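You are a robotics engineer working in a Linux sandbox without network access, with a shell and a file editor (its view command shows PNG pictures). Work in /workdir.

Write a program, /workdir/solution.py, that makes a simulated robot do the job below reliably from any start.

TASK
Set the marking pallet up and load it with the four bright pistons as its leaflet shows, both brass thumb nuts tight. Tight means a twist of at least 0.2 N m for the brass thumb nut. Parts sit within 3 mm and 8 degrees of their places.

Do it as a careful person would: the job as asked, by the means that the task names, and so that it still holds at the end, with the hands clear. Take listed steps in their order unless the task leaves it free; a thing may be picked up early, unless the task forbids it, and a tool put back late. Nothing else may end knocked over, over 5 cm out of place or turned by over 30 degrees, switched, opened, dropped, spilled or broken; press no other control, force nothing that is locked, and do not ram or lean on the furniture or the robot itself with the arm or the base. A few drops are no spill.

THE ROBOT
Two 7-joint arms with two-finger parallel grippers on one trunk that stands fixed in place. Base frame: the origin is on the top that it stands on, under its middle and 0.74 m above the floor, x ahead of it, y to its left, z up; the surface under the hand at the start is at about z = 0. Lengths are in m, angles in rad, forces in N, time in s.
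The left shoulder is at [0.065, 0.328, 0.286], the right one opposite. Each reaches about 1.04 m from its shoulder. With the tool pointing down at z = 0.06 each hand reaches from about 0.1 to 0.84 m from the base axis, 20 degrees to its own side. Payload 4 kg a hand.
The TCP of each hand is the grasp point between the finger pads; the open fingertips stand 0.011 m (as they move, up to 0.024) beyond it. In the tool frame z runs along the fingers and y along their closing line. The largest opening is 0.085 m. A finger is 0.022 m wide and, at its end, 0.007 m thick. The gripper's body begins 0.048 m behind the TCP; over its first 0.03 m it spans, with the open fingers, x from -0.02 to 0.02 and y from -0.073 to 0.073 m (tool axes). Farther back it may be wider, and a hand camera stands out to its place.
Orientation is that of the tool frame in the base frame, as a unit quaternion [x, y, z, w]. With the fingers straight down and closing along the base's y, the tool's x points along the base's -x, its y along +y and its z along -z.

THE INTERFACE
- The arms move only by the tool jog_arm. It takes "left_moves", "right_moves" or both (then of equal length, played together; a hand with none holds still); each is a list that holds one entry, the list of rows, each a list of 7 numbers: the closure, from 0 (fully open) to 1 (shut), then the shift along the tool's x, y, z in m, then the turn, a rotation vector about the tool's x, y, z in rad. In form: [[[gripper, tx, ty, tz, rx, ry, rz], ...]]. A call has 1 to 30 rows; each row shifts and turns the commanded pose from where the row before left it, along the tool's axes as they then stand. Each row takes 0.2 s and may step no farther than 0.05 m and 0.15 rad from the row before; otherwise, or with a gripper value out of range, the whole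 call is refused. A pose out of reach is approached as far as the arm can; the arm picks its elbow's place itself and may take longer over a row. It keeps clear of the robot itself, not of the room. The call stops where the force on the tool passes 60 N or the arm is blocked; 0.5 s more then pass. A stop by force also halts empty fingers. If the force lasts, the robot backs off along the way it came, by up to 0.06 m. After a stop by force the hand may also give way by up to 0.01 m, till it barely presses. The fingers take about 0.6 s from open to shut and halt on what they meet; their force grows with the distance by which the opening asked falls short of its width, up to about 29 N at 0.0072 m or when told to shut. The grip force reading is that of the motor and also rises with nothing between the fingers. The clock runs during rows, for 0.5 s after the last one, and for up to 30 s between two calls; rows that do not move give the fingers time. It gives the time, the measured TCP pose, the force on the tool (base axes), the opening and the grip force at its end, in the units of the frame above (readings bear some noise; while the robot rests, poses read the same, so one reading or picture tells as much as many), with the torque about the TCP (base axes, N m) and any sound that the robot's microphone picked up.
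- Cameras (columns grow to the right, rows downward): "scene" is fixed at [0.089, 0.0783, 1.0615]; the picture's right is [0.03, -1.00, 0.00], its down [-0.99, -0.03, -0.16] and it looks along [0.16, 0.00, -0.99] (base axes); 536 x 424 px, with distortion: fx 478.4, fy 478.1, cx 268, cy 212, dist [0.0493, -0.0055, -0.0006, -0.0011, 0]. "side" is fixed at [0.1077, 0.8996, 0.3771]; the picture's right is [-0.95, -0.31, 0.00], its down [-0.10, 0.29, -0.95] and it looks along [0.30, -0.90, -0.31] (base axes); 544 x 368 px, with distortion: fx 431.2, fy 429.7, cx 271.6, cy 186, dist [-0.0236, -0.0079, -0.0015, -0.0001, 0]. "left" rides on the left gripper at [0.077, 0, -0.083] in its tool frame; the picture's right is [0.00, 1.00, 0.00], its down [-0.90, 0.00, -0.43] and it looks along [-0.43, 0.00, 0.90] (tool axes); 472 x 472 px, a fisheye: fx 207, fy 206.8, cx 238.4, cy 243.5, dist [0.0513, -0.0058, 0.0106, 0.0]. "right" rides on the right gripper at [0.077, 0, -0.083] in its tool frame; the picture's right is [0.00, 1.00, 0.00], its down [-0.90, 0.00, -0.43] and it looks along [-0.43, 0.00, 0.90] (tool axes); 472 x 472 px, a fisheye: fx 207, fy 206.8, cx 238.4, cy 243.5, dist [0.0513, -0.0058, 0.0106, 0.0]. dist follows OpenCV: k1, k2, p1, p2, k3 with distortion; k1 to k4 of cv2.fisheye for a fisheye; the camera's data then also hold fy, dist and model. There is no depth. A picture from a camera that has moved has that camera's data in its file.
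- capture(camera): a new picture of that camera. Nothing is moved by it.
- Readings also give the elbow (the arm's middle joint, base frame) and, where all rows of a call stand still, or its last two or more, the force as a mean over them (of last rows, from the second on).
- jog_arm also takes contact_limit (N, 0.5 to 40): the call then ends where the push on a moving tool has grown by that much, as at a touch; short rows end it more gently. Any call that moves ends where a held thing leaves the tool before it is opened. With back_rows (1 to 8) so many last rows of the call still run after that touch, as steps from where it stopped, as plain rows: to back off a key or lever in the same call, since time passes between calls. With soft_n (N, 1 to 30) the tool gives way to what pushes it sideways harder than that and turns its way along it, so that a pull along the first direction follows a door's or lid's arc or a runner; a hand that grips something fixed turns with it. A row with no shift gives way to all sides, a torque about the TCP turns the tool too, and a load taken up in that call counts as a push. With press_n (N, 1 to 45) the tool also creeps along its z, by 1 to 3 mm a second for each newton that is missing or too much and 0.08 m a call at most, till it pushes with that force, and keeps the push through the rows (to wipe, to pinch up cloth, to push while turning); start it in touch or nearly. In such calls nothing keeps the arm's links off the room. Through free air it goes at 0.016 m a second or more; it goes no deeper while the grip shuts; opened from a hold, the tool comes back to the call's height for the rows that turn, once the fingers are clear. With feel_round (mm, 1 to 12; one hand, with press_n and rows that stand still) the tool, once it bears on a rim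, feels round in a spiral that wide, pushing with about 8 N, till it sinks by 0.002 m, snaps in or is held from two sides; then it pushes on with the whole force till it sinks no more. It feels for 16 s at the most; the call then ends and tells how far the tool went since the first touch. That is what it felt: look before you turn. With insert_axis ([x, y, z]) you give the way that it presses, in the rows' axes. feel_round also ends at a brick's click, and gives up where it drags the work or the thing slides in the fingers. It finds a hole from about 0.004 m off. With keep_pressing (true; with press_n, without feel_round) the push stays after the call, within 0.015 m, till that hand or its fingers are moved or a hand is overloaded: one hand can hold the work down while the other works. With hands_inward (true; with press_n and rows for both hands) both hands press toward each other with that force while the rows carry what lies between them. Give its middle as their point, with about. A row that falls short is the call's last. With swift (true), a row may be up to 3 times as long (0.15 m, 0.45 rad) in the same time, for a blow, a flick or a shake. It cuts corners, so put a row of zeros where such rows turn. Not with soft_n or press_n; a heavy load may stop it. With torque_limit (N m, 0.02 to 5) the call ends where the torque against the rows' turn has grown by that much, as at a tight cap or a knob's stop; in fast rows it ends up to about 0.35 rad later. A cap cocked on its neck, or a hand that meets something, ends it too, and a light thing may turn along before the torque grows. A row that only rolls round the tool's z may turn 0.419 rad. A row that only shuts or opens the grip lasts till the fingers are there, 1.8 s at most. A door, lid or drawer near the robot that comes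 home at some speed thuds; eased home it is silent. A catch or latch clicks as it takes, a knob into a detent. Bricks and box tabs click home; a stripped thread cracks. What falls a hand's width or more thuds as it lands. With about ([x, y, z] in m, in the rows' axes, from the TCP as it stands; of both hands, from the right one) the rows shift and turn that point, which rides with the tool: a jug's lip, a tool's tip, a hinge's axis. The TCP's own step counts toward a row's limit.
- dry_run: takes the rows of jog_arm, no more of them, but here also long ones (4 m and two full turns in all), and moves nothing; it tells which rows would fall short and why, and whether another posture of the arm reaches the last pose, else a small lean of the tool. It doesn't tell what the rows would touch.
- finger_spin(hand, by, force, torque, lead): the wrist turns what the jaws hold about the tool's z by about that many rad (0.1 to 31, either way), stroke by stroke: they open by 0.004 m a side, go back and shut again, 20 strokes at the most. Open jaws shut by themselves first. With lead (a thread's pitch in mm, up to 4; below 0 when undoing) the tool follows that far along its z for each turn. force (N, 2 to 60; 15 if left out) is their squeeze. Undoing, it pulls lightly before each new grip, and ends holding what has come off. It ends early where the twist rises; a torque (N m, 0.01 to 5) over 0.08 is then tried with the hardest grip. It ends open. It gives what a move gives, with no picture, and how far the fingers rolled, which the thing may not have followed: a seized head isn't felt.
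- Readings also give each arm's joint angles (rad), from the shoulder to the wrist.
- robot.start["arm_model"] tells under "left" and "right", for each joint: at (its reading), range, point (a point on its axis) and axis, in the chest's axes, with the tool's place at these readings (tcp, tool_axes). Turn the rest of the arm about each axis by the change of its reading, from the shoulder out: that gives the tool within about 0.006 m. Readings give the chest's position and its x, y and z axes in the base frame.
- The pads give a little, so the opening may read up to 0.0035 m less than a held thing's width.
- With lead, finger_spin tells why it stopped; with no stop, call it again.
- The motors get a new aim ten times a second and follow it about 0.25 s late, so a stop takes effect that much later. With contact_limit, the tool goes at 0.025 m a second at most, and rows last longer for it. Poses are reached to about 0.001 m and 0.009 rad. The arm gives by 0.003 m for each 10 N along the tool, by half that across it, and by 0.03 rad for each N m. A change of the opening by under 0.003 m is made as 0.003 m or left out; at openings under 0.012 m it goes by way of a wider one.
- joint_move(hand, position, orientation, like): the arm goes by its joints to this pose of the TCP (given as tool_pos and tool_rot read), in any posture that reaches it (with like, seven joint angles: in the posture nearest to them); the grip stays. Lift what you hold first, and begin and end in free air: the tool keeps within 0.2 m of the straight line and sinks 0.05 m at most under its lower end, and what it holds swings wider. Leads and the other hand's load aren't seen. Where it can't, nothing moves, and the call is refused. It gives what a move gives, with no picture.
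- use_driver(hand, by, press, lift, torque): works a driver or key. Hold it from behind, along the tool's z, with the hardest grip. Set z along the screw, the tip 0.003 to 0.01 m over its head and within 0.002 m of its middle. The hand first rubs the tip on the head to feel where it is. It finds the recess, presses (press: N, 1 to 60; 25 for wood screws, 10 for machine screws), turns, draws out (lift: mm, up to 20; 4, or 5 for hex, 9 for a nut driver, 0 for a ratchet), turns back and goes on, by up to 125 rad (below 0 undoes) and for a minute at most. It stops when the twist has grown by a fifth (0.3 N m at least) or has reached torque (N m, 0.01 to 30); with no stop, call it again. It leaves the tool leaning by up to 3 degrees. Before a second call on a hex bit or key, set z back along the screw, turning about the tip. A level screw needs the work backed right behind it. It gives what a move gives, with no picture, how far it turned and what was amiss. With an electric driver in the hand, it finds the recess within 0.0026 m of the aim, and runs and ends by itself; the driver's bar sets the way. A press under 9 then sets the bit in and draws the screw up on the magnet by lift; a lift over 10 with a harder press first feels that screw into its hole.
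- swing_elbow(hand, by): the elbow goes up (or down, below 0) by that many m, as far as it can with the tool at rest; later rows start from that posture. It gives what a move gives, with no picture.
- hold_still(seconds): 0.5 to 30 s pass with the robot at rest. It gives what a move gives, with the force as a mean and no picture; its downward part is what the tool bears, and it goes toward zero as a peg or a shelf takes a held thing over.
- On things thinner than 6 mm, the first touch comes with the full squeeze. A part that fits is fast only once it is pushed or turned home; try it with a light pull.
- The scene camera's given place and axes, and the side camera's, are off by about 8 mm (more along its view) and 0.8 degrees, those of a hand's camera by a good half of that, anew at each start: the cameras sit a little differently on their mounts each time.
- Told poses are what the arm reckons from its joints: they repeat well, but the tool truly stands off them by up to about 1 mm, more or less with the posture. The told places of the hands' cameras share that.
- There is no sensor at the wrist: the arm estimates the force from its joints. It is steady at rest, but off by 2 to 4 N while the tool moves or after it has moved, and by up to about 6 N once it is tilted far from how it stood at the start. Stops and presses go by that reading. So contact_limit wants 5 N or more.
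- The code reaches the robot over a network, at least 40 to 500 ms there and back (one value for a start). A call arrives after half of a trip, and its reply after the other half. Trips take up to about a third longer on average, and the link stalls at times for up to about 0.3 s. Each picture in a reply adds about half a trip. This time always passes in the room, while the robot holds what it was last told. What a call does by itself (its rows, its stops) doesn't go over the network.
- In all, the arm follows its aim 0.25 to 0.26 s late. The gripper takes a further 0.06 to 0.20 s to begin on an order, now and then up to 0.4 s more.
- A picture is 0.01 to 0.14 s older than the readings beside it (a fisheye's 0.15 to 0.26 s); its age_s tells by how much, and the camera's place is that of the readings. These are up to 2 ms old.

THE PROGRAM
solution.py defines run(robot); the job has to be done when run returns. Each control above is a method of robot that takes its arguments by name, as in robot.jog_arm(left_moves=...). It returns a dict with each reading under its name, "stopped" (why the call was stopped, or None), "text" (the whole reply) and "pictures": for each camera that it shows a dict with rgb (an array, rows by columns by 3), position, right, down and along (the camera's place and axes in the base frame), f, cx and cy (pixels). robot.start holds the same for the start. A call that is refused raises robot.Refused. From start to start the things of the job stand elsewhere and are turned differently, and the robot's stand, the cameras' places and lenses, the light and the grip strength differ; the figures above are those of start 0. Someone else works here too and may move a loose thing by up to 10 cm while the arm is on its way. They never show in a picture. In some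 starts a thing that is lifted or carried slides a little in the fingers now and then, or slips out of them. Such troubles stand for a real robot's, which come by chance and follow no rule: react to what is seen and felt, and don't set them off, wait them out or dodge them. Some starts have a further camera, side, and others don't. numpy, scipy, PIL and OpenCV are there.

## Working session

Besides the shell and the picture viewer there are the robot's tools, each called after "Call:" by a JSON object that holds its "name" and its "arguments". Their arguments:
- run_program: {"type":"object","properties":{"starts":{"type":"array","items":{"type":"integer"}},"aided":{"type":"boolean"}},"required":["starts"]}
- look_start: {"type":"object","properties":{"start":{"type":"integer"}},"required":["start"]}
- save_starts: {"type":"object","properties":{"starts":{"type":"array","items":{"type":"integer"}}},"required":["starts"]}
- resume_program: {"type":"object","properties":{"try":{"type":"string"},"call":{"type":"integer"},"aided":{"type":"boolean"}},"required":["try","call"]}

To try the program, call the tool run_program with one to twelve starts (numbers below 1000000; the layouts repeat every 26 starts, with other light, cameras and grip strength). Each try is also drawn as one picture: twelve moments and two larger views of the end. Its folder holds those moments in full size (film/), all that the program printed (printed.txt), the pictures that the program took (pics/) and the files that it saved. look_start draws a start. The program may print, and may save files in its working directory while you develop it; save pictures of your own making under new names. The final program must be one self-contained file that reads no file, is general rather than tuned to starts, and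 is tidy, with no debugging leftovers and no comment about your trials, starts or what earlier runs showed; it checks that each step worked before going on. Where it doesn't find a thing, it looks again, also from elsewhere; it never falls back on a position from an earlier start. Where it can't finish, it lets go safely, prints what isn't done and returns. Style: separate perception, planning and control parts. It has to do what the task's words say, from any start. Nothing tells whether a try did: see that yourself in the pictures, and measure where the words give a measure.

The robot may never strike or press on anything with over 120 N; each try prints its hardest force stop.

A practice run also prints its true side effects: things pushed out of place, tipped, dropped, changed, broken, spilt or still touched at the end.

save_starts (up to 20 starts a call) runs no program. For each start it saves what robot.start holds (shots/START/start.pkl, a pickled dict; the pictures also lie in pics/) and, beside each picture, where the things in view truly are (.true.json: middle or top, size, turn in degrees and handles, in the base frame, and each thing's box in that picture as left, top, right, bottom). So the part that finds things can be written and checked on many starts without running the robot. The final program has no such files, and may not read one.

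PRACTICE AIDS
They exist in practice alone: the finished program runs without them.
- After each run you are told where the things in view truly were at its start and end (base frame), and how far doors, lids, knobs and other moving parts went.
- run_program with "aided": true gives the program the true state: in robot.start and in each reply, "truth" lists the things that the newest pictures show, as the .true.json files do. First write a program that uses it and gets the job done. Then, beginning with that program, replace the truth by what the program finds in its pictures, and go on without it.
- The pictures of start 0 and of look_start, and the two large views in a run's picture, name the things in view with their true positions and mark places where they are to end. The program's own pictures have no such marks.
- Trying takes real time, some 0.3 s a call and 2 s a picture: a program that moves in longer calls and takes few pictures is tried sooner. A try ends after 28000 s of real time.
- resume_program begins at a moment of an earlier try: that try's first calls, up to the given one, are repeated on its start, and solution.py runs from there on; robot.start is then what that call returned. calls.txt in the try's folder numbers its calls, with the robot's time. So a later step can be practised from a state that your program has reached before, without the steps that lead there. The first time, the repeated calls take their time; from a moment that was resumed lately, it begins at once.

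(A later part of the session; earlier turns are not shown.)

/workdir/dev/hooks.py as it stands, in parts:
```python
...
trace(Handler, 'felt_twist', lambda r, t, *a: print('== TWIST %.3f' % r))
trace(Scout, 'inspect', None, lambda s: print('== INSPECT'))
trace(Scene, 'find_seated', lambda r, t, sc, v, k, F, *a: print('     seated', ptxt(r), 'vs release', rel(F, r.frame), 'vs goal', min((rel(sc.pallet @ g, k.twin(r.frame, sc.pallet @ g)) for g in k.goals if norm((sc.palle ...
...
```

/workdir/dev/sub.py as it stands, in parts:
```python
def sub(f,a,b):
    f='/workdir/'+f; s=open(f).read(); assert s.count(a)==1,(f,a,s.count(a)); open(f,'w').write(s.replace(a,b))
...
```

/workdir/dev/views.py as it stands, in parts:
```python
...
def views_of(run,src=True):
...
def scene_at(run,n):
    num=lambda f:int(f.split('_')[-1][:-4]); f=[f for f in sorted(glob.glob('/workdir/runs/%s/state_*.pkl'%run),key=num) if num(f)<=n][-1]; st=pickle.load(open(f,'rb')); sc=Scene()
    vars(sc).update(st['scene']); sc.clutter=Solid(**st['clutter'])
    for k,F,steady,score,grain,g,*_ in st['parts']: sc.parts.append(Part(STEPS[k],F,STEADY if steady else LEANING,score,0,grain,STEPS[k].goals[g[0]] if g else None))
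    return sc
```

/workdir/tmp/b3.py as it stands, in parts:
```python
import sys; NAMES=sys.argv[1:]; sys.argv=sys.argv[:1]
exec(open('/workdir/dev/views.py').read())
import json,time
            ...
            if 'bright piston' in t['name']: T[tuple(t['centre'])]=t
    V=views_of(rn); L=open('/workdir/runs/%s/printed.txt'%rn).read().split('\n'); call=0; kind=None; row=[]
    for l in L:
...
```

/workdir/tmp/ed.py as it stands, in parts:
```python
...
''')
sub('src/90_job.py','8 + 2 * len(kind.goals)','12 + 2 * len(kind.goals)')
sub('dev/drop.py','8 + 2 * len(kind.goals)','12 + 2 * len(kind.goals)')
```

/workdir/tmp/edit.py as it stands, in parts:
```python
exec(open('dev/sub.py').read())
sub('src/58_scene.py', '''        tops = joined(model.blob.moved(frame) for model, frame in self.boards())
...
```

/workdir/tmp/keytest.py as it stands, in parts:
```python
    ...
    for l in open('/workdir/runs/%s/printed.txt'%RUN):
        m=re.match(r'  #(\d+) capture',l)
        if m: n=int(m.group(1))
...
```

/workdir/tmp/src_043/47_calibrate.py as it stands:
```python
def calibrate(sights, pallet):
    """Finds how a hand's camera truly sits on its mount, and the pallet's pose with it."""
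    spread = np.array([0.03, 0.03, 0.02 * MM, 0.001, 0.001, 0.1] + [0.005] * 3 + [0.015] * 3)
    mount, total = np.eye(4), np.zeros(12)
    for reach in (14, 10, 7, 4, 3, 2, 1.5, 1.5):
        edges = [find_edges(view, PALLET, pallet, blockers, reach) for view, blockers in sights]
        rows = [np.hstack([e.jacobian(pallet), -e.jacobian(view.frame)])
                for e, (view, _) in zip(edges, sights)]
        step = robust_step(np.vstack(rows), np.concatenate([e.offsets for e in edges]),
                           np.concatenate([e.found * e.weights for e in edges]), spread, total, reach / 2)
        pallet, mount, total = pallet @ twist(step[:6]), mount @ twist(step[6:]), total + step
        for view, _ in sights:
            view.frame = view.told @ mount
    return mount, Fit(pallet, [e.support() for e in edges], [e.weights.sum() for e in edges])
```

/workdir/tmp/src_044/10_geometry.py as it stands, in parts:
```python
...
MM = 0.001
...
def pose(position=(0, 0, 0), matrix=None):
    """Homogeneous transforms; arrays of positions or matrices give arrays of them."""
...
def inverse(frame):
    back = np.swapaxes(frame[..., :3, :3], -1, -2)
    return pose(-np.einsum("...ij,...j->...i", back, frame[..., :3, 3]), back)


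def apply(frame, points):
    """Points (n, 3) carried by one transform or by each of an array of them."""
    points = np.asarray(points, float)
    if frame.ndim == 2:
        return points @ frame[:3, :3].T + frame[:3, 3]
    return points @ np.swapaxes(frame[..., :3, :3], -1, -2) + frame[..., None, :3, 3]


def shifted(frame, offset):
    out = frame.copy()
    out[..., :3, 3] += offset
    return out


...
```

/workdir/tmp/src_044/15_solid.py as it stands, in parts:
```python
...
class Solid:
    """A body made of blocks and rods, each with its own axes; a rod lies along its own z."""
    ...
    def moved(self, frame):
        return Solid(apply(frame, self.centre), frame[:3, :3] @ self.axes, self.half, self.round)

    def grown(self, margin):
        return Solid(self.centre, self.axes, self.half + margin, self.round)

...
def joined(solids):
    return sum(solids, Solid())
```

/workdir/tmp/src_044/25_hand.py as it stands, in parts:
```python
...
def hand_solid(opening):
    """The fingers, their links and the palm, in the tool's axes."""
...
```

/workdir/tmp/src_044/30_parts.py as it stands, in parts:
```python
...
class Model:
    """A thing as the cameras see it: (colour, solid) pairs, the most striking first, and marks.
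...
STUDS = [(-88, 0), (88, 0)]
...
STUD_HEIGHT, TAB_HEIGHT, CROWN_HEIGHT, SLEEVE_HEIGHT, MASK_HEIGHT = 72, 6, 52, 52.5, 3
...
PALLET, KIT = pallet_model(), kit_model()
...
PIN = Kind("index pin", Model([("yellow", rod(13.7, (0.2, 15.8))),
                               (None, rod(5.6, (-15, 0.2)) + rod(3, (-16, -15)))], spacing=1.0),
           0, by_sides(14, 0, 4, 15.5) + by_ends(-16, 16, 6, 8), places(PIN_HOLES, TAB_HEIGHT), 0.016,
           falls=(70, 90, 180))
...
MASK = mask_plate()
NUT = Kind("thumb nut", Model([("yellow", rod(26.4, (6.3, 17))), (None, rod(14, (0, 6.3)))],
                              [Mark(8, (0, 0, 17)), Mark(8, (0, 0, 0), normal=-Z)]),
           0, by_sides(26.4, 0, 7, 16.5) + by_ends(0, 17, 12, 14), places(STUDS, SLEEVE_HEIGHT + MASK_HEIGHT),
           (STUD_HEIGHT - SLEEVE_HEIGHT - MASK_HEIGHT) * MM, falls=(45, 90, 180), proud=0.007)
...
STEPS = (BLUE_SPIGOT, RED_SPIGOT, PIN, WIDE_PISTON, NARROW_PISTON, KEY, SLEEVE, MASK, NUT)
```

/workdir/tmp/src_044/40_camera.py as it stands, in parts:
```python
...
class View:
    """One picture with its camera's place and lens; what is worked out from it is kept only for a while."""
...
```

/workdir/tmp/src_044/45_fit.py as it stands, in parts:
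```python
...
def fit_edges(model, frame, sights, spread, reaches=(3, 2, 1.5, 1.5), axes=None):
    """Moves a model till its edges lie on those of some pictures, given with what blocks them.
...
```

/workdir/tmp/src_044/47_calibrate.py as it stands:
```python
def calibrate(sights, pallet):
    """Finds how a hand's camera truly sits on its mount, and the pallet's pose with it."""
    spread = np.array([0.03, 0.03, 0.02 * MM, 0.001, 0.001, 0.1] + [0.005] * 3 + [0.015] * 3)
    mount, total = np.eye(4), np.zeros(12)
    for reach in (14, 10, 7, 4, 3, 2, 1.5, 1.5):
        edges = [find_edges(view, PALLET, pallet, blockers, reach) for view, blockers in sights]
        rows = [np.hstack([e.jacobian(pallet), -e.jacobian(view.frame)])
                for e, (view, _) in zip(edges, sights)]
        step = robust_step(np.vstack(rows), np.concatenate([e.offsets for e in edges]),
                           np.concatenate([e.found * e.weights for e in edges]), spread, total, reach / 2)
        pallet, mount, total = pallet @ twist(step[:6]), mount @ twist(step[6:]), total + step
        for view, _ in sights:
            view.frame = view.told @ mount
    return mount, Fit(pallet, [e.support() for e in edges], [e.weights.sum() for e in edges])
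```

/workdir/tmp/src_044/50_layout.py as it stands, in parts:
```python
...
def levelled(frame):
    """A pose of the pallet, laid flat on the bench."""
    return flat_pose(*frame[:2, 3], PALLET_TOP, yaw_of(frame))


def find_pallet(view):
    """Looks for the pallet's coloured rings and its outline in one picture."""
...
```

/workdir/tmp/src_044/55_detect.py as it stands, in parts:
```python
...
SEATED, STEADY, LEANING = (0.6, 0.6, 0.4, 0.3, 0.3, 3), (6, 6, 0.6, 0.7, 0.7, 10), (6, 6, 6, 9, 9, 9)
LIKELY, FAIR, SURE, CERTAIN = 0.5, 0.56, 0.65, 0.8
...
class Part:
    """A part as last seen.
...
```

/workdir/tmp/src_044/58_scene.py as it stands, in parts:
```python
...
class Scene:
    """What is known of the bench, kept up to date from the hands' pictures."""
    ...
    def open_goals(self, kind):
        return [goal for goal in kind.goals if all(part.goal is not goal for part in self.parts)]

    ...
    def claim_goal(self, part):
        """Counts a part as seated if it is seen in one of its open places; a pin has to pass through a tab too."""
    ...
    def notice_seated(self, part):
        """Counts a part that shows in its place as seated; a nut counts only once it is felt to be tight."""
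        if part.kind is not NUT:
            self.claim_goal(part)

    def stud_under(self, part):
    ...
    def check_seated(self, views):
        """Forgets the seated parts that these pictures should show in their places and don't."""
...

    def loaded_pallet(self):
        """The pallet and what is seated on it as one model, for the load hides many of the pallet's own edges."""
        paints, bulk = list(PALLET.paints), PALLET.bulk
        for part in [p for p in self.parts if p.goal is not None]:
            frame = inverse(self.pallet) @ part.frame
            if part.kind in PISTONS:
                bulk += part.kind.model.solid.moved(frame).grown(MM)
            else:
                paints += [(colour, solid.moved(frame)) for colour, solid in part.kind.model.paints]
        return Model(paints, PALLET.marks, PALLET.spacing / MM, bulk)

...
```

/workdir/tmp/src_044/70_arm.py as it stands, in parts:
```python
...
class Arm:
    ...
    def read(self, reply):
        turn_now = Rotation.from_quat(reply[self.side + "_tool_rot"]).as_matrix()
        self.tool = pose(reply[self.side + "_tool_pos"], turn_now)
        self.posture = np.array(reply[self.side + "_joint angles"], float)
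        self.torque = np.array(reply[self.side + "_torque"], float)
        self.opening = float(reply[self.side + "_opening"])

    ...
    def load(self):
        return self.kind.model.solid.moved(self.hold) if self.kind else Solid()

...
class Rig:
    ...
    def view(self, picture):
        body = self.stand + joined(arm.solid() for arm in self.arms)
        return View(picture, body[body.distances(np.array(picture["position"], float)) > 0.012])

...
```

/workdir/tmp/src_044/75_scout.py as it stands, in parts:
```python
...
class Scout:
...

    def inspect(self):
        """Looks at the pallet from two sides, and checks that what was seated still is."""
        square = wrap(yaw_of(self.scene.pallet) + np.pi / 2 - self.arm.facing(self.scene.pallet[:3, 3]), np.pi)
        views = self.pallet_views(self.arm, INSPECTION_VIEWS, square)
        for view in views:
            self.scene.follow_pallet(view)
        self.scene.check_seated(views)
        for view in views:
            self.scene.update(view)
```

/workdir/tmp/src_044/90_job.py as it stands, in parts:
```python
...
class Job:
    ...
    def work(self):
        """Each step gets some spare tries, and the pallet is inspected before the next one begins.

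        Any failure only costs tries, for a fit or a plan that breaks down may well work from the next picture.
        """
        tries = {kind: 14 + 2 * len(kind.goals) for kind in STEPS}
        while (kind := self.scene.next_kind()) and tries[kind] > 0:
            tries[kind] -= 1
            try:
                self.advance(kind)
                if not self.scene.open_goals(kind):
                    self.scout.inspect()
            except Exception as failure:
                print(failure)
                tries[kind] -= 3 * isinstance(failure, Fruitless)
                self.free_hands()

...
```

View /workdir/runs/044_start308/film.png

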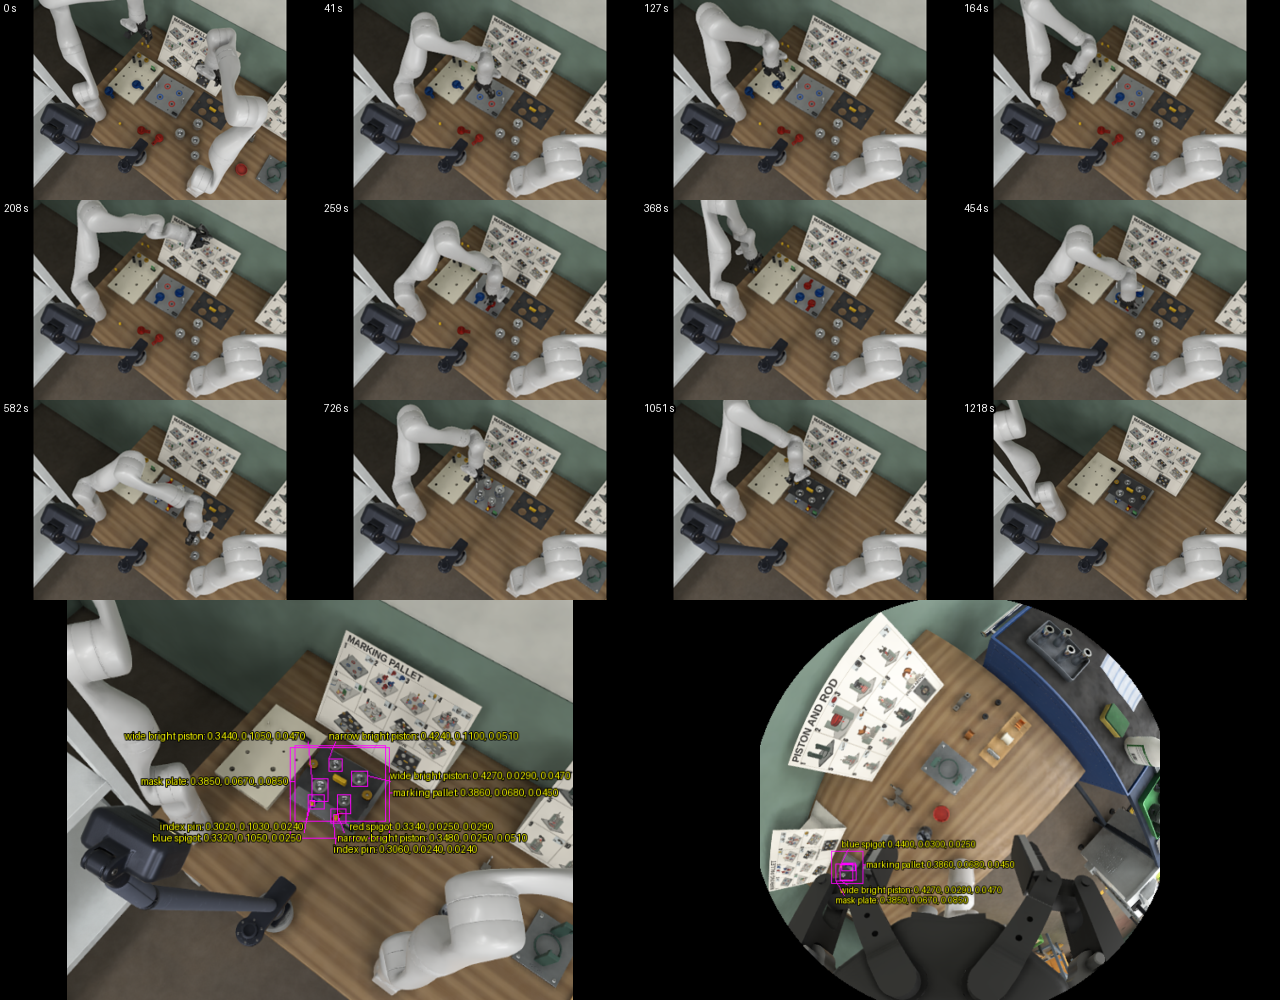

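```bash
cd /workdir; python3 - <<'E'
import cv2,numpy as np,json
d='runs/044_start308/pics/'
ims=[]
for n in (452,457,460,552,555,558):
    im=cv2.imread(d+'%d_left.png'%n); j=json.load(open(d+'%d_left.json'%n)); print(n,j.get('position'),j.get('time_s'))
    im=cv2.resize(im[60:400,66:406],(500,500),interpolation=cv2.INTER_CUBIC); im=(255*(im/255.)**.7).astype(np.uint8); cv2.putText(im,str(n),(5,22),0,.7,(0,0,255),2); ims.append(im)
cv2.imwrite('tmp/p.png',np.vstack([np.hstack(ims[:3]),np.hstack(ims[3:])]))
E
sed -n 200,215p src/30_parts.py; tail -22 runs/044_start308/calls.txt | tr '\n' ';'
```

```text
452 [0.4557, -0.2547, 0.1133] None
457 [0.3889, -0.0085, 0.2329] None
460 [0.3895, -0.0093, 0.2102] None
552 [0.311, -0.023, 0.2393] None
555 [0.3848, -0.0291, 0.2378] None
558 [0.3849, 0.1658, 0.2373] None
SLEEVE = Kind("spacer sleeve",
              Model([("slate", rod(17.6, (0, SLEEVE_HEIGHT)))], [Mark(8.9, (0, 0, SLEEVE_HEIGHT))], colour="dark"),
              0, by_sides(17.4, 0, 33, 52) + by_sides(17.4, 0, 1, 33, cost=3.0) + by_ends(0, SLEEVE_HEIGHT, 14, 14),
              places(STUDS, 0), STUD_HEIGHT * MM)
MASK = mask_plate()
NUT = Kind("thumb nut", Model([("yellow", rod(26.4, (6.3, 17))), (None, rod(14, (0, 6.3)))],
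                              [Mark(8, (0, 0, 17)), Mark(8, (0, 0, 0), normal=-Z)]),
           0, by_sides(26.4, 0, 7, 16.5) + by_ends(0, 17, 12, 14), places(STUDS, SLEEVE_HEIGHT + MASK_HEIGHT),
           (STUD_HEIGHT - SLEEVE_HEIGHT - MASK_HEIGHT) * MM, falls=(45, 90, 180), proud=0.007)
SPIGOTS, PISTONS, SLENDER = (BLUE_SPIGOT, RED_SPIGOT), (WIDE_PISTON, NARROW_PISTON), (PIN, KEY, SLEEVE)
STEPS = (BLUE_SPIGOT, RED_SPIGOT, PIN, WIDE_PISTON, NARROW_PISTON, KEY, SLEEVE, MASK, NUT)
489 1084.8 s jog_arm;490 1085.8 s joint_move;491 1086.7 s jog_arm;492 1089.1 s jog_arm;493 1150.7 s finger_spin;494 1151.7 s jog_arm;495 1152.4 s jog_arm;496 1195.3 s finger_spin;497 1196.5 s jog_arm;498 1197.2 s jog_arm;499 1198.2 s jog_arm;500 1199.1 s jog_arm;501 1200.9 s jog_arm;502 1200.9 s capture;503 1203.8 s joint_move;504 1205.0 s jog_arm;505 1205.0 s capture;506 1206.9 s joint_move;507 1207.7 s jog_arm;508 1207.8 s capture;509 1213.6 s joint_move;510 1218.2 s joint_move;
```

View /workdir/tmp/p.png

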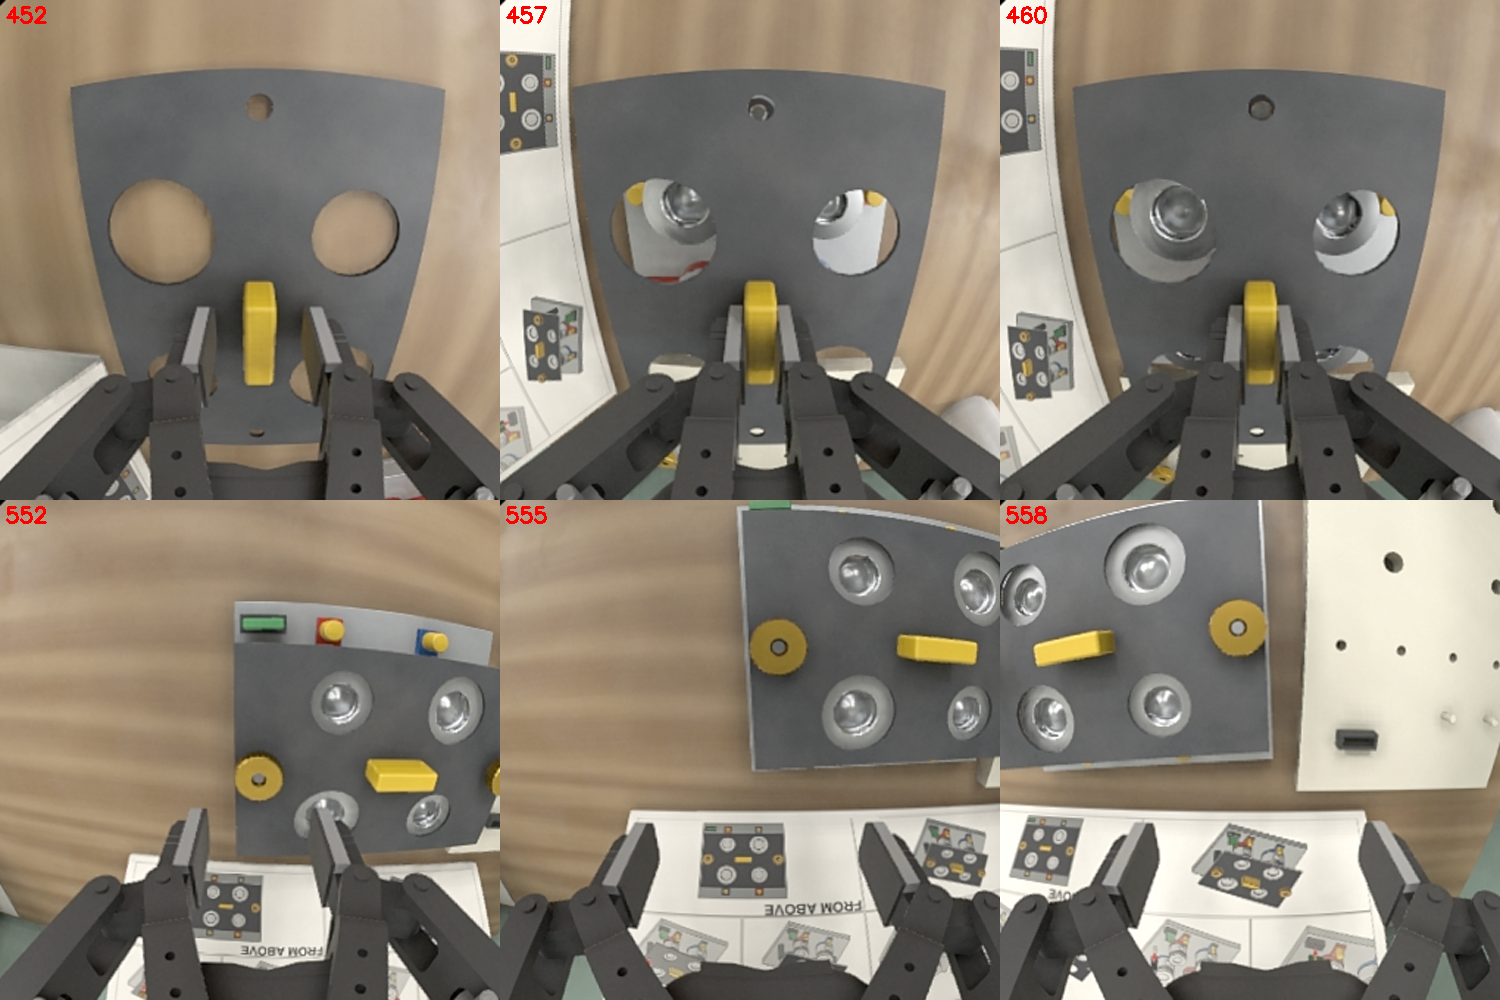

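```bash
cd /workdir; for d in $(ls runs | grep "^03[4-9]\|^04[12]"); do awk '/== PICK mask/{p=1} /== PICK thumb/{p=0} p' runs/$d/printed.txt | grep "contact_limit': 8\|press_n\|seated mask" | sed -E "s/.*(press_n).*e\[([^]]*)\] F\[([^]]*)\].*/FEEL e[\2]/; s/.*contact_limit.*e\[([^]]*)\] F\[([^]]*)\].*/e[\1] F[\2]/; s/.*sc ([0-9.]*).*vs goal/ sc \1/" | tr -s ' ' | tr '\n' '|' | sed "s/^/${d#0} /; s/start//" | cut -c1-200; echo; done | grep -v "^$"; for d in runs/043* runs/044* runs/040*; do awk '{t=$2; if (t-l>9 && $4=="jog_arm") printf "%s:%.0f ", $1, t-l; l=t}' $d/calls.txt | sed "s|^|$d |"; echo; done | grep -v "^$"
```

```text
34_75 e[ 0.2 -0.3 2.5] F[-0.6 0.4 1.3]| sc 0.87 d [0.4 0.3 0.2] r [ 0.2 0.2 -0. ]|
34_76 e[0. 0.1 2. ] F[-0.2 -0.3 3.6]| sc 0.87 d [-0.3 -0.1 0.3] r [-0. -0. -0.1]|
34_82 e[-0.1 0.3 2.9] F[2.3 1.5 7. ]| sc 0.86 d [-0.1 -0.2 0.1] r [ 0.2 -0.2 -0. ]|
34_99 e[0.3 0.1 2.6] F[-1.4 -0.9 4.5]| sc 0.88 d [-0.4 0. -0.1] r [ 0.2 -0.2 -0. ]|
35_90 e[ 0.7 -0.5 2.2] F[-2. 1.1 1.9]| sc 0.83 d [0. 0.8 0.3] r [ 0.2 -0.1 -0. ]|
35_93 e[0.8 0.2 2.6] F[ 0.3 -2.1 1.2]| sc 0.86 d [1. 0.2 0.1] r [-0. 0. -0.]|
36_104 e[0.2 0.1 4.8] F[ 0.8 0.4 -2.1]|FEEL e[ 0.2 1. -0.7]|e[0. 0.2 4.1] F[ 1. -0.1 -2. ]|FEEL e[ 0.5 -1.1 0.1]|e[-0.1 0.2 4. ] F[ 1.7 0.8 -2.4]| sc 0.86 d [ 0.2 -0.1 -0.2] r [-0.1 -0.2 -0.6]|
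36_107 e[0.3 0. 2.7] F[ 0.4 -0.2 4.2]| sc 0.87 d [-0.6 -0.1 0.3] r [-0.2 -0.2 0. ]|
36_117 e[0.2 0.4 2.8] F[-0.4 0.6 5.8]| sc 0.87 d [-0.8 0.1 -0.1] r [ 0.2 -0.2 -0.3]|
37_132 e[-0.1 0. 2.7] F[-4. -0.5 4.5]| sc 0.88 d [-0.2 -0.1 0.2] r [-0.2 -0.2 -0.1]|
37_135 e[ 0.4 -0. 4.2] F[ 0.7 -2.1 -1.8]|FEEL e[-0.1 -0.1 -1.4]|e[0.2 0. 2.8] F[-1.8 0.4 -0.6]| sc 0.88 d [-0.2 -0.4 0.1] r [ 0.1 0.1 -0.5]|
37_139 e[0.1 0.3 3.3] F[ 0. 0.9 -0.6]| sc 0.84 d [ 0.5 0.4 -0.4] r [ 0.3 0.1 -0.2]|
37_148 e[-0.3 0. 2.1] F[-0.3 2.5 4.6]| sc 0.87 d [-0.4 -0.3 -0.4] r [0.1 0.3 0.1]|
37_149 e[-0.3 0.3 2.5] F[-0.5 -1.3 -0.4]| sc 0.86 d [-0.6 -0.6 -0.4] r [ 0. -0.1 -0.1]|
37_155 e[0.6 0.1 3.1] F[-1.5 -1.2 5.2]| sc 0.87 d [-0.6 0.1 0.5] r [-0.2 -0.2 -0. ]|
38_158 e[-0.3 0.3 2.1] F[-1.9 -0.1 4.2]| sc 0.84 d [-0. 0. -0.4] r [-0.2 -0. -0.1]|
38_162 e[-0.2 -0.1 2.6] F[-3.4 -1.2 2. ]| sc 0.88 d [-0.4 0.1 -0.2] r [ 0.2 -0. -0.1]|
38_169 e[-0.1 0.5 2. ] F[-1.3 -1.4 3.9]| sc 0.85 d [-0.5 -0.2 -0.5] r [ 0.3 -0.1 -0.1]|
38_170 e[0.2 0.3 3.2] F[1.3 0.9 3.9]| sc 0.88 d [ 0. -0. 0.5] r [ 0.2 -0.2 -0.2]|
38_175 e[-0.4 -0.3 3.3] F[ 0.4 1. -2.8]| sc 0.89 d [0.1 0. 0.2] r [-0. -0.3 -0.1]|
39_156 e[-0.1 0.1 3. ] F[-1. -0.1 4.9]| sc 0.87 d [-0.1 0.1 0.3] r [-0. 0.1 -0.1]|
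39_159 e[0.2 0.4 4. ] F[-4.7 -0.9 6.3]|FEEL e[-0.2 -0.7 2.2]|e[0.1 0.1 2.1] F[-2.1 -1.5 6.3]| sc 0.84 d [ 0.2 0.2 -0.1] r [-0.3 -0.2 0.4]|
39_163 e[-0.1 0.1 2.5] F[-0.6 0.9 5.1]| sc 0.88 d [-0.1 0.1 0.1] r [0.3 0.2 0.1]|
39_167 e[ 0.3 -0.2 2.4] F[-0.5 0.5 5.2]| sc 0.88 d [-0.2 0.4 0.3] r [ 0.1 -0.3 0. ]|
39_171 e[ 0.4 -0.2 3.8] F[ 0.7 2.4 -0.8]|FEEL e[ 1.2 0.3 -1. ]|e[0. 0. 2.7] F[-9.9 6.8 14.8]| sc 0.87 d [ 0.8 -0.2 0.8] r [-0.8 0.5 -0.4]|
39_179 e[ 0.3 -0.1 2.3] F[ 1.3 -0.2 3.8]| sc 0.88 d [ 0.6 -0.1 0.1] r [ 0. 0. -0.3]|
41_188 e[ 0.1 -0. 2.9] F[-1. 1.1 -2.9]| sc 0.88 d [-0.1 -0.2 -0.1] r [ 0.3 -0.1 0.1]|
41_190 e[-0.1 -0.2 2.1] F[0.1 0.5 2.5]| sc 0.85 d [-0.5 -0.1 0.1] r [ 0.1 -0. -0. ]|
41_191 e[0.1 0.1 3.1] F[ 1.4 1.5 -3.5]| sc 0.87 d [ 0.3 -0. 0.2] r [-0. 0.4 -0.3]|
41_194 e[-0.4 -0.4 3. ] F[-0.7 0.3 -0.6]| sc 0.86 d [ 0.2 -0.8 0.4] r [-0. -0.3 -0.1]|
41_200 e[0.2 0. 2.4] F[0.6 0.3 1.8]| sc 0.88 d [ 0.7 -0.2 -0.1] r [ 0.1 -0.1 -0.2]|
42_210 e[0.1 0.2 3. ] F[-0.2 -1.5 0.3]| sc 0.88 d [0.1 0.3 0.7] r [-0.2 -0.3 0.1]|
42_211 e[-0.5 -0.2 5.6] F[-0.7 -0.6 -1.2]|FEEL e[-0.2 0.5 -2.9]|e[0.1 0.1 2.5] F[-0.9 -2.1 5.1]| sc 0.88 d [ 0.1 -0.5 0.3] r [-0. -0.2 -0. ]|
42_215 e[ 0.3 -0.2 2.8] F[ 0.6 0.4 -2.1]| sc 0.88 d [ 0.3 0.7 -0.2] r [ 0.1 0.2 -0.1]|
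42_217 e[-0.3 0.5 2.6] F[ 0.2 1.8 -0.1]| sc 0.87 d [-0. 0.4 0.1] r [0.1 0.1 0. ]|
42_220 e[-0.5 0.1 2.8] F[-0.5 -0.4 -1.4]| sc 0.88 d [-0.3 0. 0.2] r [ 0.1 -0.2 -0. ]|
42_226 e[0.2 0.2 2.7] F[ 0.1 -0.4 5.5]| sc 0.88 d [ 0.3 0.4 -0.1] r [ 0.2 -0.1 -0.1]|
runs/043_start303 433:13 
runs/043_start304 101:18 433:13 
runs/044_start308 419:17 
runs/044_start309 409:20 437:17 
runs/044_start310 414:9 
runs/044_start312 116:18 
runs/040_start183 418:16 
```

```bash
cd /workdir; grep -n "RESUME" -B1 -A22 dev/hooks.py | sed -n 1,70p; cat build.py
```

```text
102-    DEV['start'] = robot.start
103:    if RESUME:
104:        sts = [pickle.load(open(f if f[0] == '/' else '/workdir/runs/%s/state_%03d.pkl' % (f.split(':')[0], int(f.split(':')[1])), 'rb')) for f in RESUME.split(',')]
105-        st = DEV['state'] = min(sts, key=lambda st: sum(norm(a['aim'][:3, 3] - robot.start[s + '_tool_pos']) for s, a in st['arms'].items())); DEV['n'] = st['n']
106-        robot.start.setdefault('arm_model', st['start']['arm_model']); robot.start.setdefault('pictures', {})
107-        Scout.survey = load_state
108-    t = time.time()
109-    try: _run(Recorder(robot))
110-    except Exception: print('CRASH'); traceback.print_exc(file=sys.stdout)
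111-    print('real %.0f s cpu %.0f s calls %d' % (time.time() - t, time.process_time(), DEV['n']))
import glob,sys
def source(): return "\n\n".join(open(f).read() for f in sorted(glob.glob('/workdir/src/*.py')))
if __name__=='__main__':
    s=source(); a=sys.argv[1:]
    if a and a[0]=='dev':
        s+="\nRESUME = %r\n"%(a[1] if len(a)>1 and a[1]!='-' else None)+open('/workdir/dev/hooks.py').read()
        if len(a)>2: s+=open(a[2]).read()
    compile(s,'solution.py','exec'); open('/workdir/solution.py','w').write(s); print(len(s.split('\n')),'lines')
```

```bash
cd /workdir; sed -n 1,22p src/58_scene.py; grep -n "def calibrate" -A6 src/47_calibrate.py; grep -n "class View" -A22 src/40_camera.py; cat runs/044_start308/pics/472_left.json; echo; ls runs/044_start308/pics/*.png | head -14 | tr '\n' ' '; sed -n 70,101p dev/hooks.py; grep -n "def update" -A22 src/58_scene.py
```

```text
WORK_LENGTH = 0.95    # of the bench, from its end; beyond lies another job's place


class Scene:
    """What is known of the bench, kept up to date from the hands' pictures."""

    def __init__(self):
        self.views, self.parts, self.leaflets = [], [], []
        self.pallet = self.kit = self.bench_end = self.changed = None
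        self.clutter, self.ground = Solid(), Ground()
        self.leads, self.upset, self.begun, self.epoch = [], {PIN}, set(), 0

    def read_layout(self, views):
        """Finds the things that stay where they are; what a picture doesn't show is kept."""
        if self.pallet is None:
            fits = [find_pallet(view) for view in views]
            fit = max(fits, key=lambda f: f.support * min(1, f.counts[0] / 400))
            if fit.support < 0.6 or fit.counts[0] < 300:
                return
            self.pallet = levelled(fit.frame)
        kit = find_kit(views, self.pallet)
        self.kit = self.kit if kit is None else kit
1:def calibrate(sights, pallet):
2-    """Finds how a hand's camera truly sits on its mount, and the pallet's pose with it."""
3-    spread = np.array([0.03, 0.03, 0.02 * MM, 0.001, 0.001, 0.1] + [0.005] * 3 + [0.015] * 3)
4-    mount, total = np.eye(4), np.zeros(12)
5-    for reach in (14, 10, 7, 4, 3, 2, 1.5, 1.5):
6-        edges = [find_edges(view, PALLET, pallet, blockers, reach) for view, blockers in sights]
7-        rows = [np.hstack([e.jacobian(pallet), -e.jacobian(view.frame)])
20:class View:
21-    """One picture with its camera's place and lens; what is worked out from it is kept only for a while."""
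22-
23-    def __init__(self, picture, blockers):
24-        self.blockers, self.trust = blockers, 0.2
25-        self.bytes = np.array(picture["rgb"], np.uint8)
26-        left, _, right = np.linalg.svd(
27-            np.array([picture["right"], picture["down"], picture["along"]], float).T)
28-        self.told = pose(picture["position"], left @ right)
29-        self.frame = self.told
30-        self.focal = np.array([picture["f"], picture.get("fy", picture["f"])], float)
31-        self.centre = np.array([picture["cx"], picture["cy"]], float)
32-        self.dist = np.zeros(5)
33-        self.dist[:len(picture.get("dist", []))] = picture.get("dist", [])
34-        self.fisheye = picture.get("model") == "fisheye"
35-        shape = self.bytes.shape[:2]
36-        self.valid = image_circle(shape, tuple(self.centre)) if self.fisheye else np.ones(shape, np.float32)
37-
38-    @property
39-    def eye(self):
40-        return self.frame[:3, 3]
41-
42-    def lens(self, local):
{"position": [0.3853, -0.0292, 0.2371], "right": [0.0022, 1.0, -0.0007], "down": [0.9021, -0.0017, 0.4316], "along": [0.4316, -0.0016, -0.9021], "f": 207.0, "cx": 238.4, "cy": 243.5, "fy": 206.8, "dist": [0.0513, -0.0058, 0.0106, 0.0], "model": "fisheye", "age_s": 0.214}
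runs/044_start308/pics/000_left.png runs/044_start308/pics/000_right.png runs/044_start308/pics/000_scene.png runs/044_start308/pics/000_side.png runs/044_start308/pics/007_left.png runs/044_start308/pics/012_left.png runs/044_start308/pics/016_left.png runs/044_start308/pics/020_left.png runs/044_start308/pics/024_left.png runs/044_start308/pics/028_left.png runs/044_start308/pics/032_left.png runs/044_start308/pics/036_left.png runs/044_start308/pics/040_left.png runs/044_start308/pics/044_left.png def save_state(j, kind):
    j = j.scout
    if not j.rig.robot.f: return
    sc = j.scene
    st = dict(n=DEV['n'], start={k: v for k, v in DEV['start'].items() if k != 'pictures'}, arm=j.arm.side, ground={k: getattr(sc.ground, k).astype(bool) for k in ('bare', 'filled', 'searched', 'vacant')}, clutter=vars(sc.clutter),
              scene={k: getattr(sc, k) for k in ('pallet', 'kit', 'leaflets', 'bench_end', 'changed')},
              arms={a.side: dict(mount=a.mount, rest=a.rest, closure=a.closure, aim=a.aim) for a in j.rig.arms},
              parts=[(STEPS.index(p.kind), p.frame, p.spread is STEADY, p.score, p.grain, [i for i, g in enumerate(p.kind.goals) if g is p.goal], p.bore) for p in sc.parts], upset=[STEPS.index(k) for k in sc.upset])
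    pickle.dump(st, open('state_%03d.pkl' % DEV['n'], 'wb')); print('== STATE', DEV['n'], kind.name)
trace(Job, 'advance', None, save_state)
def guard(cls, name):
    f = getattr(cls, name)
    def g(*a, **k):
        try: return f(*a, **k)
        except Trouble: raise
        except Exception: print('CRASH in', name); traceback.print_exc(file=sys.stdout); raise
    setattr(cls, name, g)
for c, n in ((Job, 'advance'), (Scout, 'inspect'), (Scout, 'survey'), (Handler, 'put_aside')): guard(c, n)
_run, _init = run, Job.__init__
def init(j, robot):
    _init(j, robot); DEV['job'] = j
Job.__init__ = init
def load_state(j):
    st, sc = DEV['state'], j.scene
    vars(sc).update(st['scene']); vars(sc.ground).update(st['ground']); sc.ground.filled = sc.ground.filled.astype(int); sc.clutter = Solid(**st['clutter'])
    for a in j.rig.arms:
        vars(a).update(st['arms'][a.side])
        if a.side == st['arm']: j.arm = a
    sc.upset |= {STEPS[k] for k in st.get('upset', [])}
    for k, F, steady, score, grain, g, *bore in st['parts']:
        sc.parts.append(Part(STEPS[k], F, STEADY if steady else LEANING, score, 0, grain, STEPS[k].goals[g[0]] if g else None, 0, 0))
def run(robot):
349:    def update(self, view, focus=None, enough=np.inf):
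350-        """Checks the loose parts in a new picture and looks for missing ones.
351-
352-        The part in focus is identified afresh, unless it fits well enough where it was.
353-        """
354-        self.views.append(view)
355-        for part in [p for p in self.parts if p.goal is None]:
356-            if part is focus:
357-                self.recheck(part, view, enough, False)
358-            elif view.pixel_size(part.middle) < max(MM, 0.8 * part.grain) and self.in_sight(view, part):
359-                stands = part.spread is STEADY and not part.fallen
360-                self.recheck(part, view, CERTAIN if stands else np.inf, part.score > SURE)
361-        self.find_missing(view)
362-        fixed = self.furniture() + self.stands()
363-        self.ground.note(view, fixed + joined(part.solid for part in self.parts if part.trusted))
364-        self.clutter = self.ground.clutter(self.bench_end, fixed + self.solids())
365-
366-    def find_missing(self, view):
367-        """Adds the missing parts that a picture shows; a bright patch that matches none is kept as a lead."""
368-        self.leads = [(colour, point) for colour, point in self.leads if self.solids().distance(point) > 0.015]
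369-        for colour in dict.fromkeys(kind.model.colour for kind in STEPS if self.missing(kind)):
370-            dropped = colour == "silver" and any(kind in self.upset and self.missing(kind) for kind in PISTONS)
371-            for ray in self.unexplained(view, colour) + (self.rough_patches(view) if dropped else []):
```

```bash
cd /workdir; cat > tmp/m1.py <<'E'
import sys; NAMES=sys.argv[1:]; sys.argv=sys.argv[:1]
exec(open('/workdir/dev/views.py').read())
import json
def ends(F,pallet): return (apply(inverse(pallet)@F,np.array([(*s,0) for s in STUDS])*MM)[:,2]/MM-SLEEVE_HEIGHT).round(1)
def measure(sc,views):
    goal=sc.pallet@MASK.goals[0]; out=[]
    S=[(v,v.blockers) for v in views]
    fit=fit_edges(MASK.model,shifted(goal,MM*Z),S,(1,1,3,1,2,1),(4,3,2,1.5,1.5)); out.append('joint %s %.2f'%(ends(fit.frame,sc.pallet),fit.support))
    model=sc.loaded_pallet()
    bare=Model(PALLET.paints,PALLET.marks,PALLET.spacing/MM,PALLET.bulk)
    blk=joined(p.solid for p in sc.parts).grown(MM)
    pf=fit_edges(bare,sc.pallet,[(v,b+blk) for v,b in S],(1,1,3,1,1,1),(3,2,1.5,1.5)); out.append('rel %s n%d'%(ends(fit.frame,pf.frame),sum(pf.counts)))
    for s in S:
        f=fit_edges(MASK.model,shifted(goal,MM*Z),[s],(1,1,3,1,2,1),(4,3,2,1.5,1.5)); out.append('%s'%ends(f.frame,sc.pallet))
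    return ' '.join(out)
for rn in NAMES:
    if rn=='308':
        views_of('042_start211') if 'View' not in globals() else 0
        d='/workdir/runs/044_start308/pics/'
        def load(n,op):
            j=json.load(open(d+'%03d_left.json'%n)); j['rgb']=cv2.imread(d+'%03d_left.png'%n)[...,::-1]; v=View(j,Solid())
            R=np.array([[0,1,0],[-.9021,0,-.4316],[-.4316,0,.9021]]).T; tool=v.told@inverse(pose([.077,0,-.083],R)); v.blockers=hand_solid(op).moved(tool); v.trust=1; return v
        cal=[load(n,.085) for n in (7,12,16,20,24)]; mount,fit=calibrate([(v,v.blockers) for v in cal],levelled(find_pallet(cal[0]).frame)); print('cal',fit.support,fit.frame[:3,3])
        sc=Scene(); sc.pallet=levelled(fit.frame)
        for k in STEPS[:-1]:
            for g in k.goals: sc.parts.append(Part(k,sc.pallet@g,STEADY,1,0,MM,g))
        for ns in ((472,475),(555,558)):
            vs=[load(n,.085) for n in ns]
            for v in vs: v.frame=v.told@mount
            print(rn,ns,measure(sc,vs))
        continue
    L=open('/workdir/runs/%s/printed.txt'%rn).read()
    if 'seated mask' not in L: continue
    rest=L[L.rindex('seated mask'):]; rest=rest[rest.index('== INSPECT'):]; calls=[int(c) for c in re.findall(r'#(\d+) capture',rest)[:2]]
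    V=views_of(rn); sc=scene_at(rn,calls[0]); print(rn,measure(sc,[V[c] for c in calls]),flush=True); del V
E
(python3 tmp/m1.py 308 $(ls runs | grep "^037\|^042\|^036") > tmp/b3a.txt 2>&1 & python3 tmp/m1.py $(ls runs | grep "^038\|^039\|^041") > tmp/b3b.txt 2>&1; wait); cut -c1-150 tmp/b3a.txt tmp/b3b.txt
```

```text
cal 0.9686727092422852 [0.385 0.068 0.018]
308 (472, 475) joint [-0.   2.5] 0.82 rel [0.7 3.8] n214 [0.3 1.9] [-0.6  3.5]
308 (555, 558) joint [-0.3  2.9] 0.82 rel [0.2 3.4] n116 [0.5 2.2] [-0.8  3.3]
036_start104 joint [-0. -0.] 0.83 rel [-0.2  0.3] n494 [ 0.5 -0.5] [-0.3  0.6]
036_start107 joint [-0.6 -0.1] 0.82 rel [-0.1  0.1] n465 [-0.7  0.3] [ 0.1 -0.6]
036_start117 joint [ 0.2 -0.1] 0.79 rel [-2.7 -3.5] n479 [ 0.7 -0.4] [0.  0.6]
037_start132 joint [-0.2 -0. ] 0.84 rel [0.2 0.6] n463 [-0.6  0.4] [ 0.2 -0.5]
037_start135 joint [0.2 0.1] 0.84 rel [0.4 0.8] n478 [ 0.5 -0.4] [-0.3  0.4]
037_start139 joint [-0.9 -0.8] 0.79 rel [-1.6 -1.2] n469 [ 0.1 -1. ] [-1.4 -0.3]
037_start148 joint [-0.2 -0.3] 0.82 rel [ 0.1 -0.2] n463 [ 0.1 -0.7] [-0.5  0.1]
037_start149 joint [-0.2 -0.1] 0.83 rel [-0.5 -0.2] n464 [ 0.  -0.7] [-0.5  0.5]
037_start155 joint [-0.1  0.3] 0.84 rel [-0.3  1.1] n475 [ 0.6 -0.1] [-0.8  0.6]
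042_start210 joint [-0.   0.5] 0.83 rel [0.2 0.8] n465 [-0.2  1.3] [ 0.4 -0.2]
042_start211 joint [-0.3 -0.1] 0.83 rel [0.5 0.6] n462 [-0.4  0.6] [-0.1 -0.8]
042_start215 joint [-0.1  0.2] 0.83 rel [-0.4 -0.5] n466 [ 0.4 -0.7] [-0.4  0.9]
042_start217 joint [-0.1  0. ] 0.81 rel [0.5 0.3] n460 [ 0.7 -0.3] [-0.7  0.2]
042_start220 joint [0.1 0.1] 0.81 rel [-0.1 -0. ] n465 [ 0.3 -0.4] [-0.3  0.3]
042_start226 joint [-0.  -0.2] 0.83 rel [-0.1  0.2] n461 [ 0.4 -0.4] [-0.7  0. ]
038_start158 joint [-0.8 -0.5] 0.81 rel [-0.6 -0.6] n464 [-1. -0.] [-0.6 -1.2]
038_start162 joint [ 0.2 -0. ] 0.84 rel [0.4 0.3] n466 [ 0.5 -0.2] [-0.4  0.2]
038_start169 joint [-0.1 -0.5] 0.77 rel [-1.9 -2.4] n473 [ 0.  -0.7] [-0.2  0.6]
038_start170 joint [-0.1  0.2] 0.84 rel [-0.2  0.8] n463 [ 0.7 -0.3] [-0.5  0.4]
038_start175 joint [0.2 0.3] 0.84 rel [0.6 1. ] n463 [ 0.6 -0.2] [-0.1  0.9]
039_start156 joint [ 0. -0.] 0.82 rel [0.4 0.3] n459 [ 0.7 -0.3] [-0.3  0.4]
039_start159 joint [-0.6 -0.3] 0.82 rel [ 0.  -0.1] n489 [-0.7  0.4] [-0.6 -1.3]
039_start163 joint [ 0.  -0.3] 0.84 rel [ 0.1 -0.1] n462 [ 0.4 -0.9] [-0.6  0.1]
039_start167 joint [ 0.1 -0.2] 0.81 rel [1.  0.4] n487 [ 0.5 -0.4] [0.2 0.8]
039_start171 joint [1.6 0.2] 0.82 rel [1.2 0.2] n494 [1.  0.6] [2.1 0. ]
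039_start179 joint [0.2 0.1] 0.81 rel [-0.3 -0.9] n459 [ 0.2 -0.4] [-0.1  0.6]
041_start188 joint [-0.3 -0.2] 0.83 rel [-0.1  0.3] n459 [-0.  -0.6] [-0.6  0.1]
041_start190 joint [-0.3 -0.3] 0.84 rel [-0.   0.3] n466 [ 0.4 -0.7] [-1.   0.1]
041_start191 joint [-0.2 -0.2] 0.82 rel [-0.2  0. ] n481 [ 0.8 -0.6] [-0.9  0. ]
041_start194 joint [0.3 0.3] 0.79 rel [1.5 0.8] n441 [-0.3 -0.4] [-0.3  0.6]
041_start200 joint [-0.  -0.1] 0.84 rel [0.7 0.5] n456 [ 0.2 -0.4] [-0.4  0.5]
```

```bash
cd /workdir; python3 - <<'E'
exec(open('dev/sub.py').read())
sub('src/58_scene.py','''        self.leads, self.upset, self.begun, self.epoch = [], {PIN}, set(), 0
''','''        self.leads, self.hanging, self.upset, self.begun, self.epoch = [], [], {PIN}, set(), 0
''')
sub('src/58_scene.py','''        if part.kind is not NUT:
            self.claim_goal(part)
''','''        if part.kind is not NUT and part not in self.hanging:
            self.claim_goal(part)
''')
sub('src/58_scene.py','''    def loaded_pallet(self):
''','''    def check_mask(self, views):
        """Counts the mask plate as loose if an end of it hangs on a stud's shoulder, but less readily each time."""
        mask = next((part for part in self.parts if part.kind is MASK and part.goal is not None), None)
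        if mask and views and NUT not in self.begun:
            seat, sights = self.pallet @ mask.goal, [(view, view.blockers) for view in views]
            fit = fit_edges(MASK.model, shifted(seat, MM * Z), sights, (1, 1, 3, 1, 2, 1), (4, 3, 2, 1.5, 1.5))
            ends = apply(inverse(seat) @ fit.frame, np.array([(*stud, 0) for stud in STUDS]) * MM)[:, 2]
            if fit.support > LIKELY and ends.max() > (1.3 + 0.3 * len(self.hanging)) * MM:
                mask.goal = None
                self.hanging.append(mask)

    def loaded_pallet(self):
''')
sub('src/75_scout.py','''    def inspect(self):
        """Looks at the pallet from two sides, and checks that what was seated still is."""
''','''    def inspect(self, step=None):
        """Looks at the pallet from two sides, and checks that what was seated still is."""
''')
sub('src/75_scout.py','''        self.scene.check_seated(views)
''','''        self.scene.check_seated(views)
        if step is MASK:
            self.scene.check_mask(views)
''')
sub('src/90_job.py','''                if not self.scene.open_goals(kind):
                    self.scout.inspect()
''','''                if not self.scene.open_goals(kind):
                    self.scout.inspect(kind)
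''')
E
grep -n "class Part" -B1 -A14 src/55_detect.py | head -22; grep -n "inspect" dev/hooks.py; grep -n "begun" src/*.py; ls runs | grep "start\(22\|48\|74\|100\|126\|152\|178\)$"; grep "STATE" runs/034_start100/printed.txt | tail -5; grep "STATE" runs/031_start74/printed.txt | tail -5
```

```text
11-@dataclass(eq=False)
12:class Part:
13-    """A part as last seen.
14-
15-    since is the first picture that can show it lying like this, grain the size of a pixel on it,
16-    edges how many of them were in sight, and bore how plainly a piston's pin bore was seen.
17-    """
18-
19-    kind: Kind
20-    frame: np.ndarray
21-    spread: tuple
22-    score: float = 0.0
23-    since: int = 0
24-    grain: float = 1.0
25-    goal: np.ndarray = None
26-    edges: float = 0.0
61:trace(Scout, 'inspect', None, lambda s: print('== INSPECT'))
87:for c, n in ((Job, 'advance'), (Scout, 'inspect'), (Scout, 'survey'), (Handler, 'put_aside')): guard(c, n)
src/58_scene.py:11:        self.leads, self.hanging, self.upset, self.begun, self.epoch = [], [], {PIN}, set(), 0
src/58_scene.py:117:                self.begun.add(part.kind)
src/58_scene.py:262:        seats = self.seats_near(kind, view, ray) if kind in (self.next_kind(), *self.begun) and not fallen else []
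src/58_scene.py:416:        if mask and views and NUT not in self.begun:
031_start74
034_start100
== STATE 352 blue spigot
== STATE 355 blue spigot
== STATE 391 blue spigot
== STATE 394 blue spigot
== STATE 436 blue spigot
== STATE 435 index pin
== STATE 455 index pin
== STATE 474 index pin
== STATE 493 index pin
== STATE 513 index pin
```

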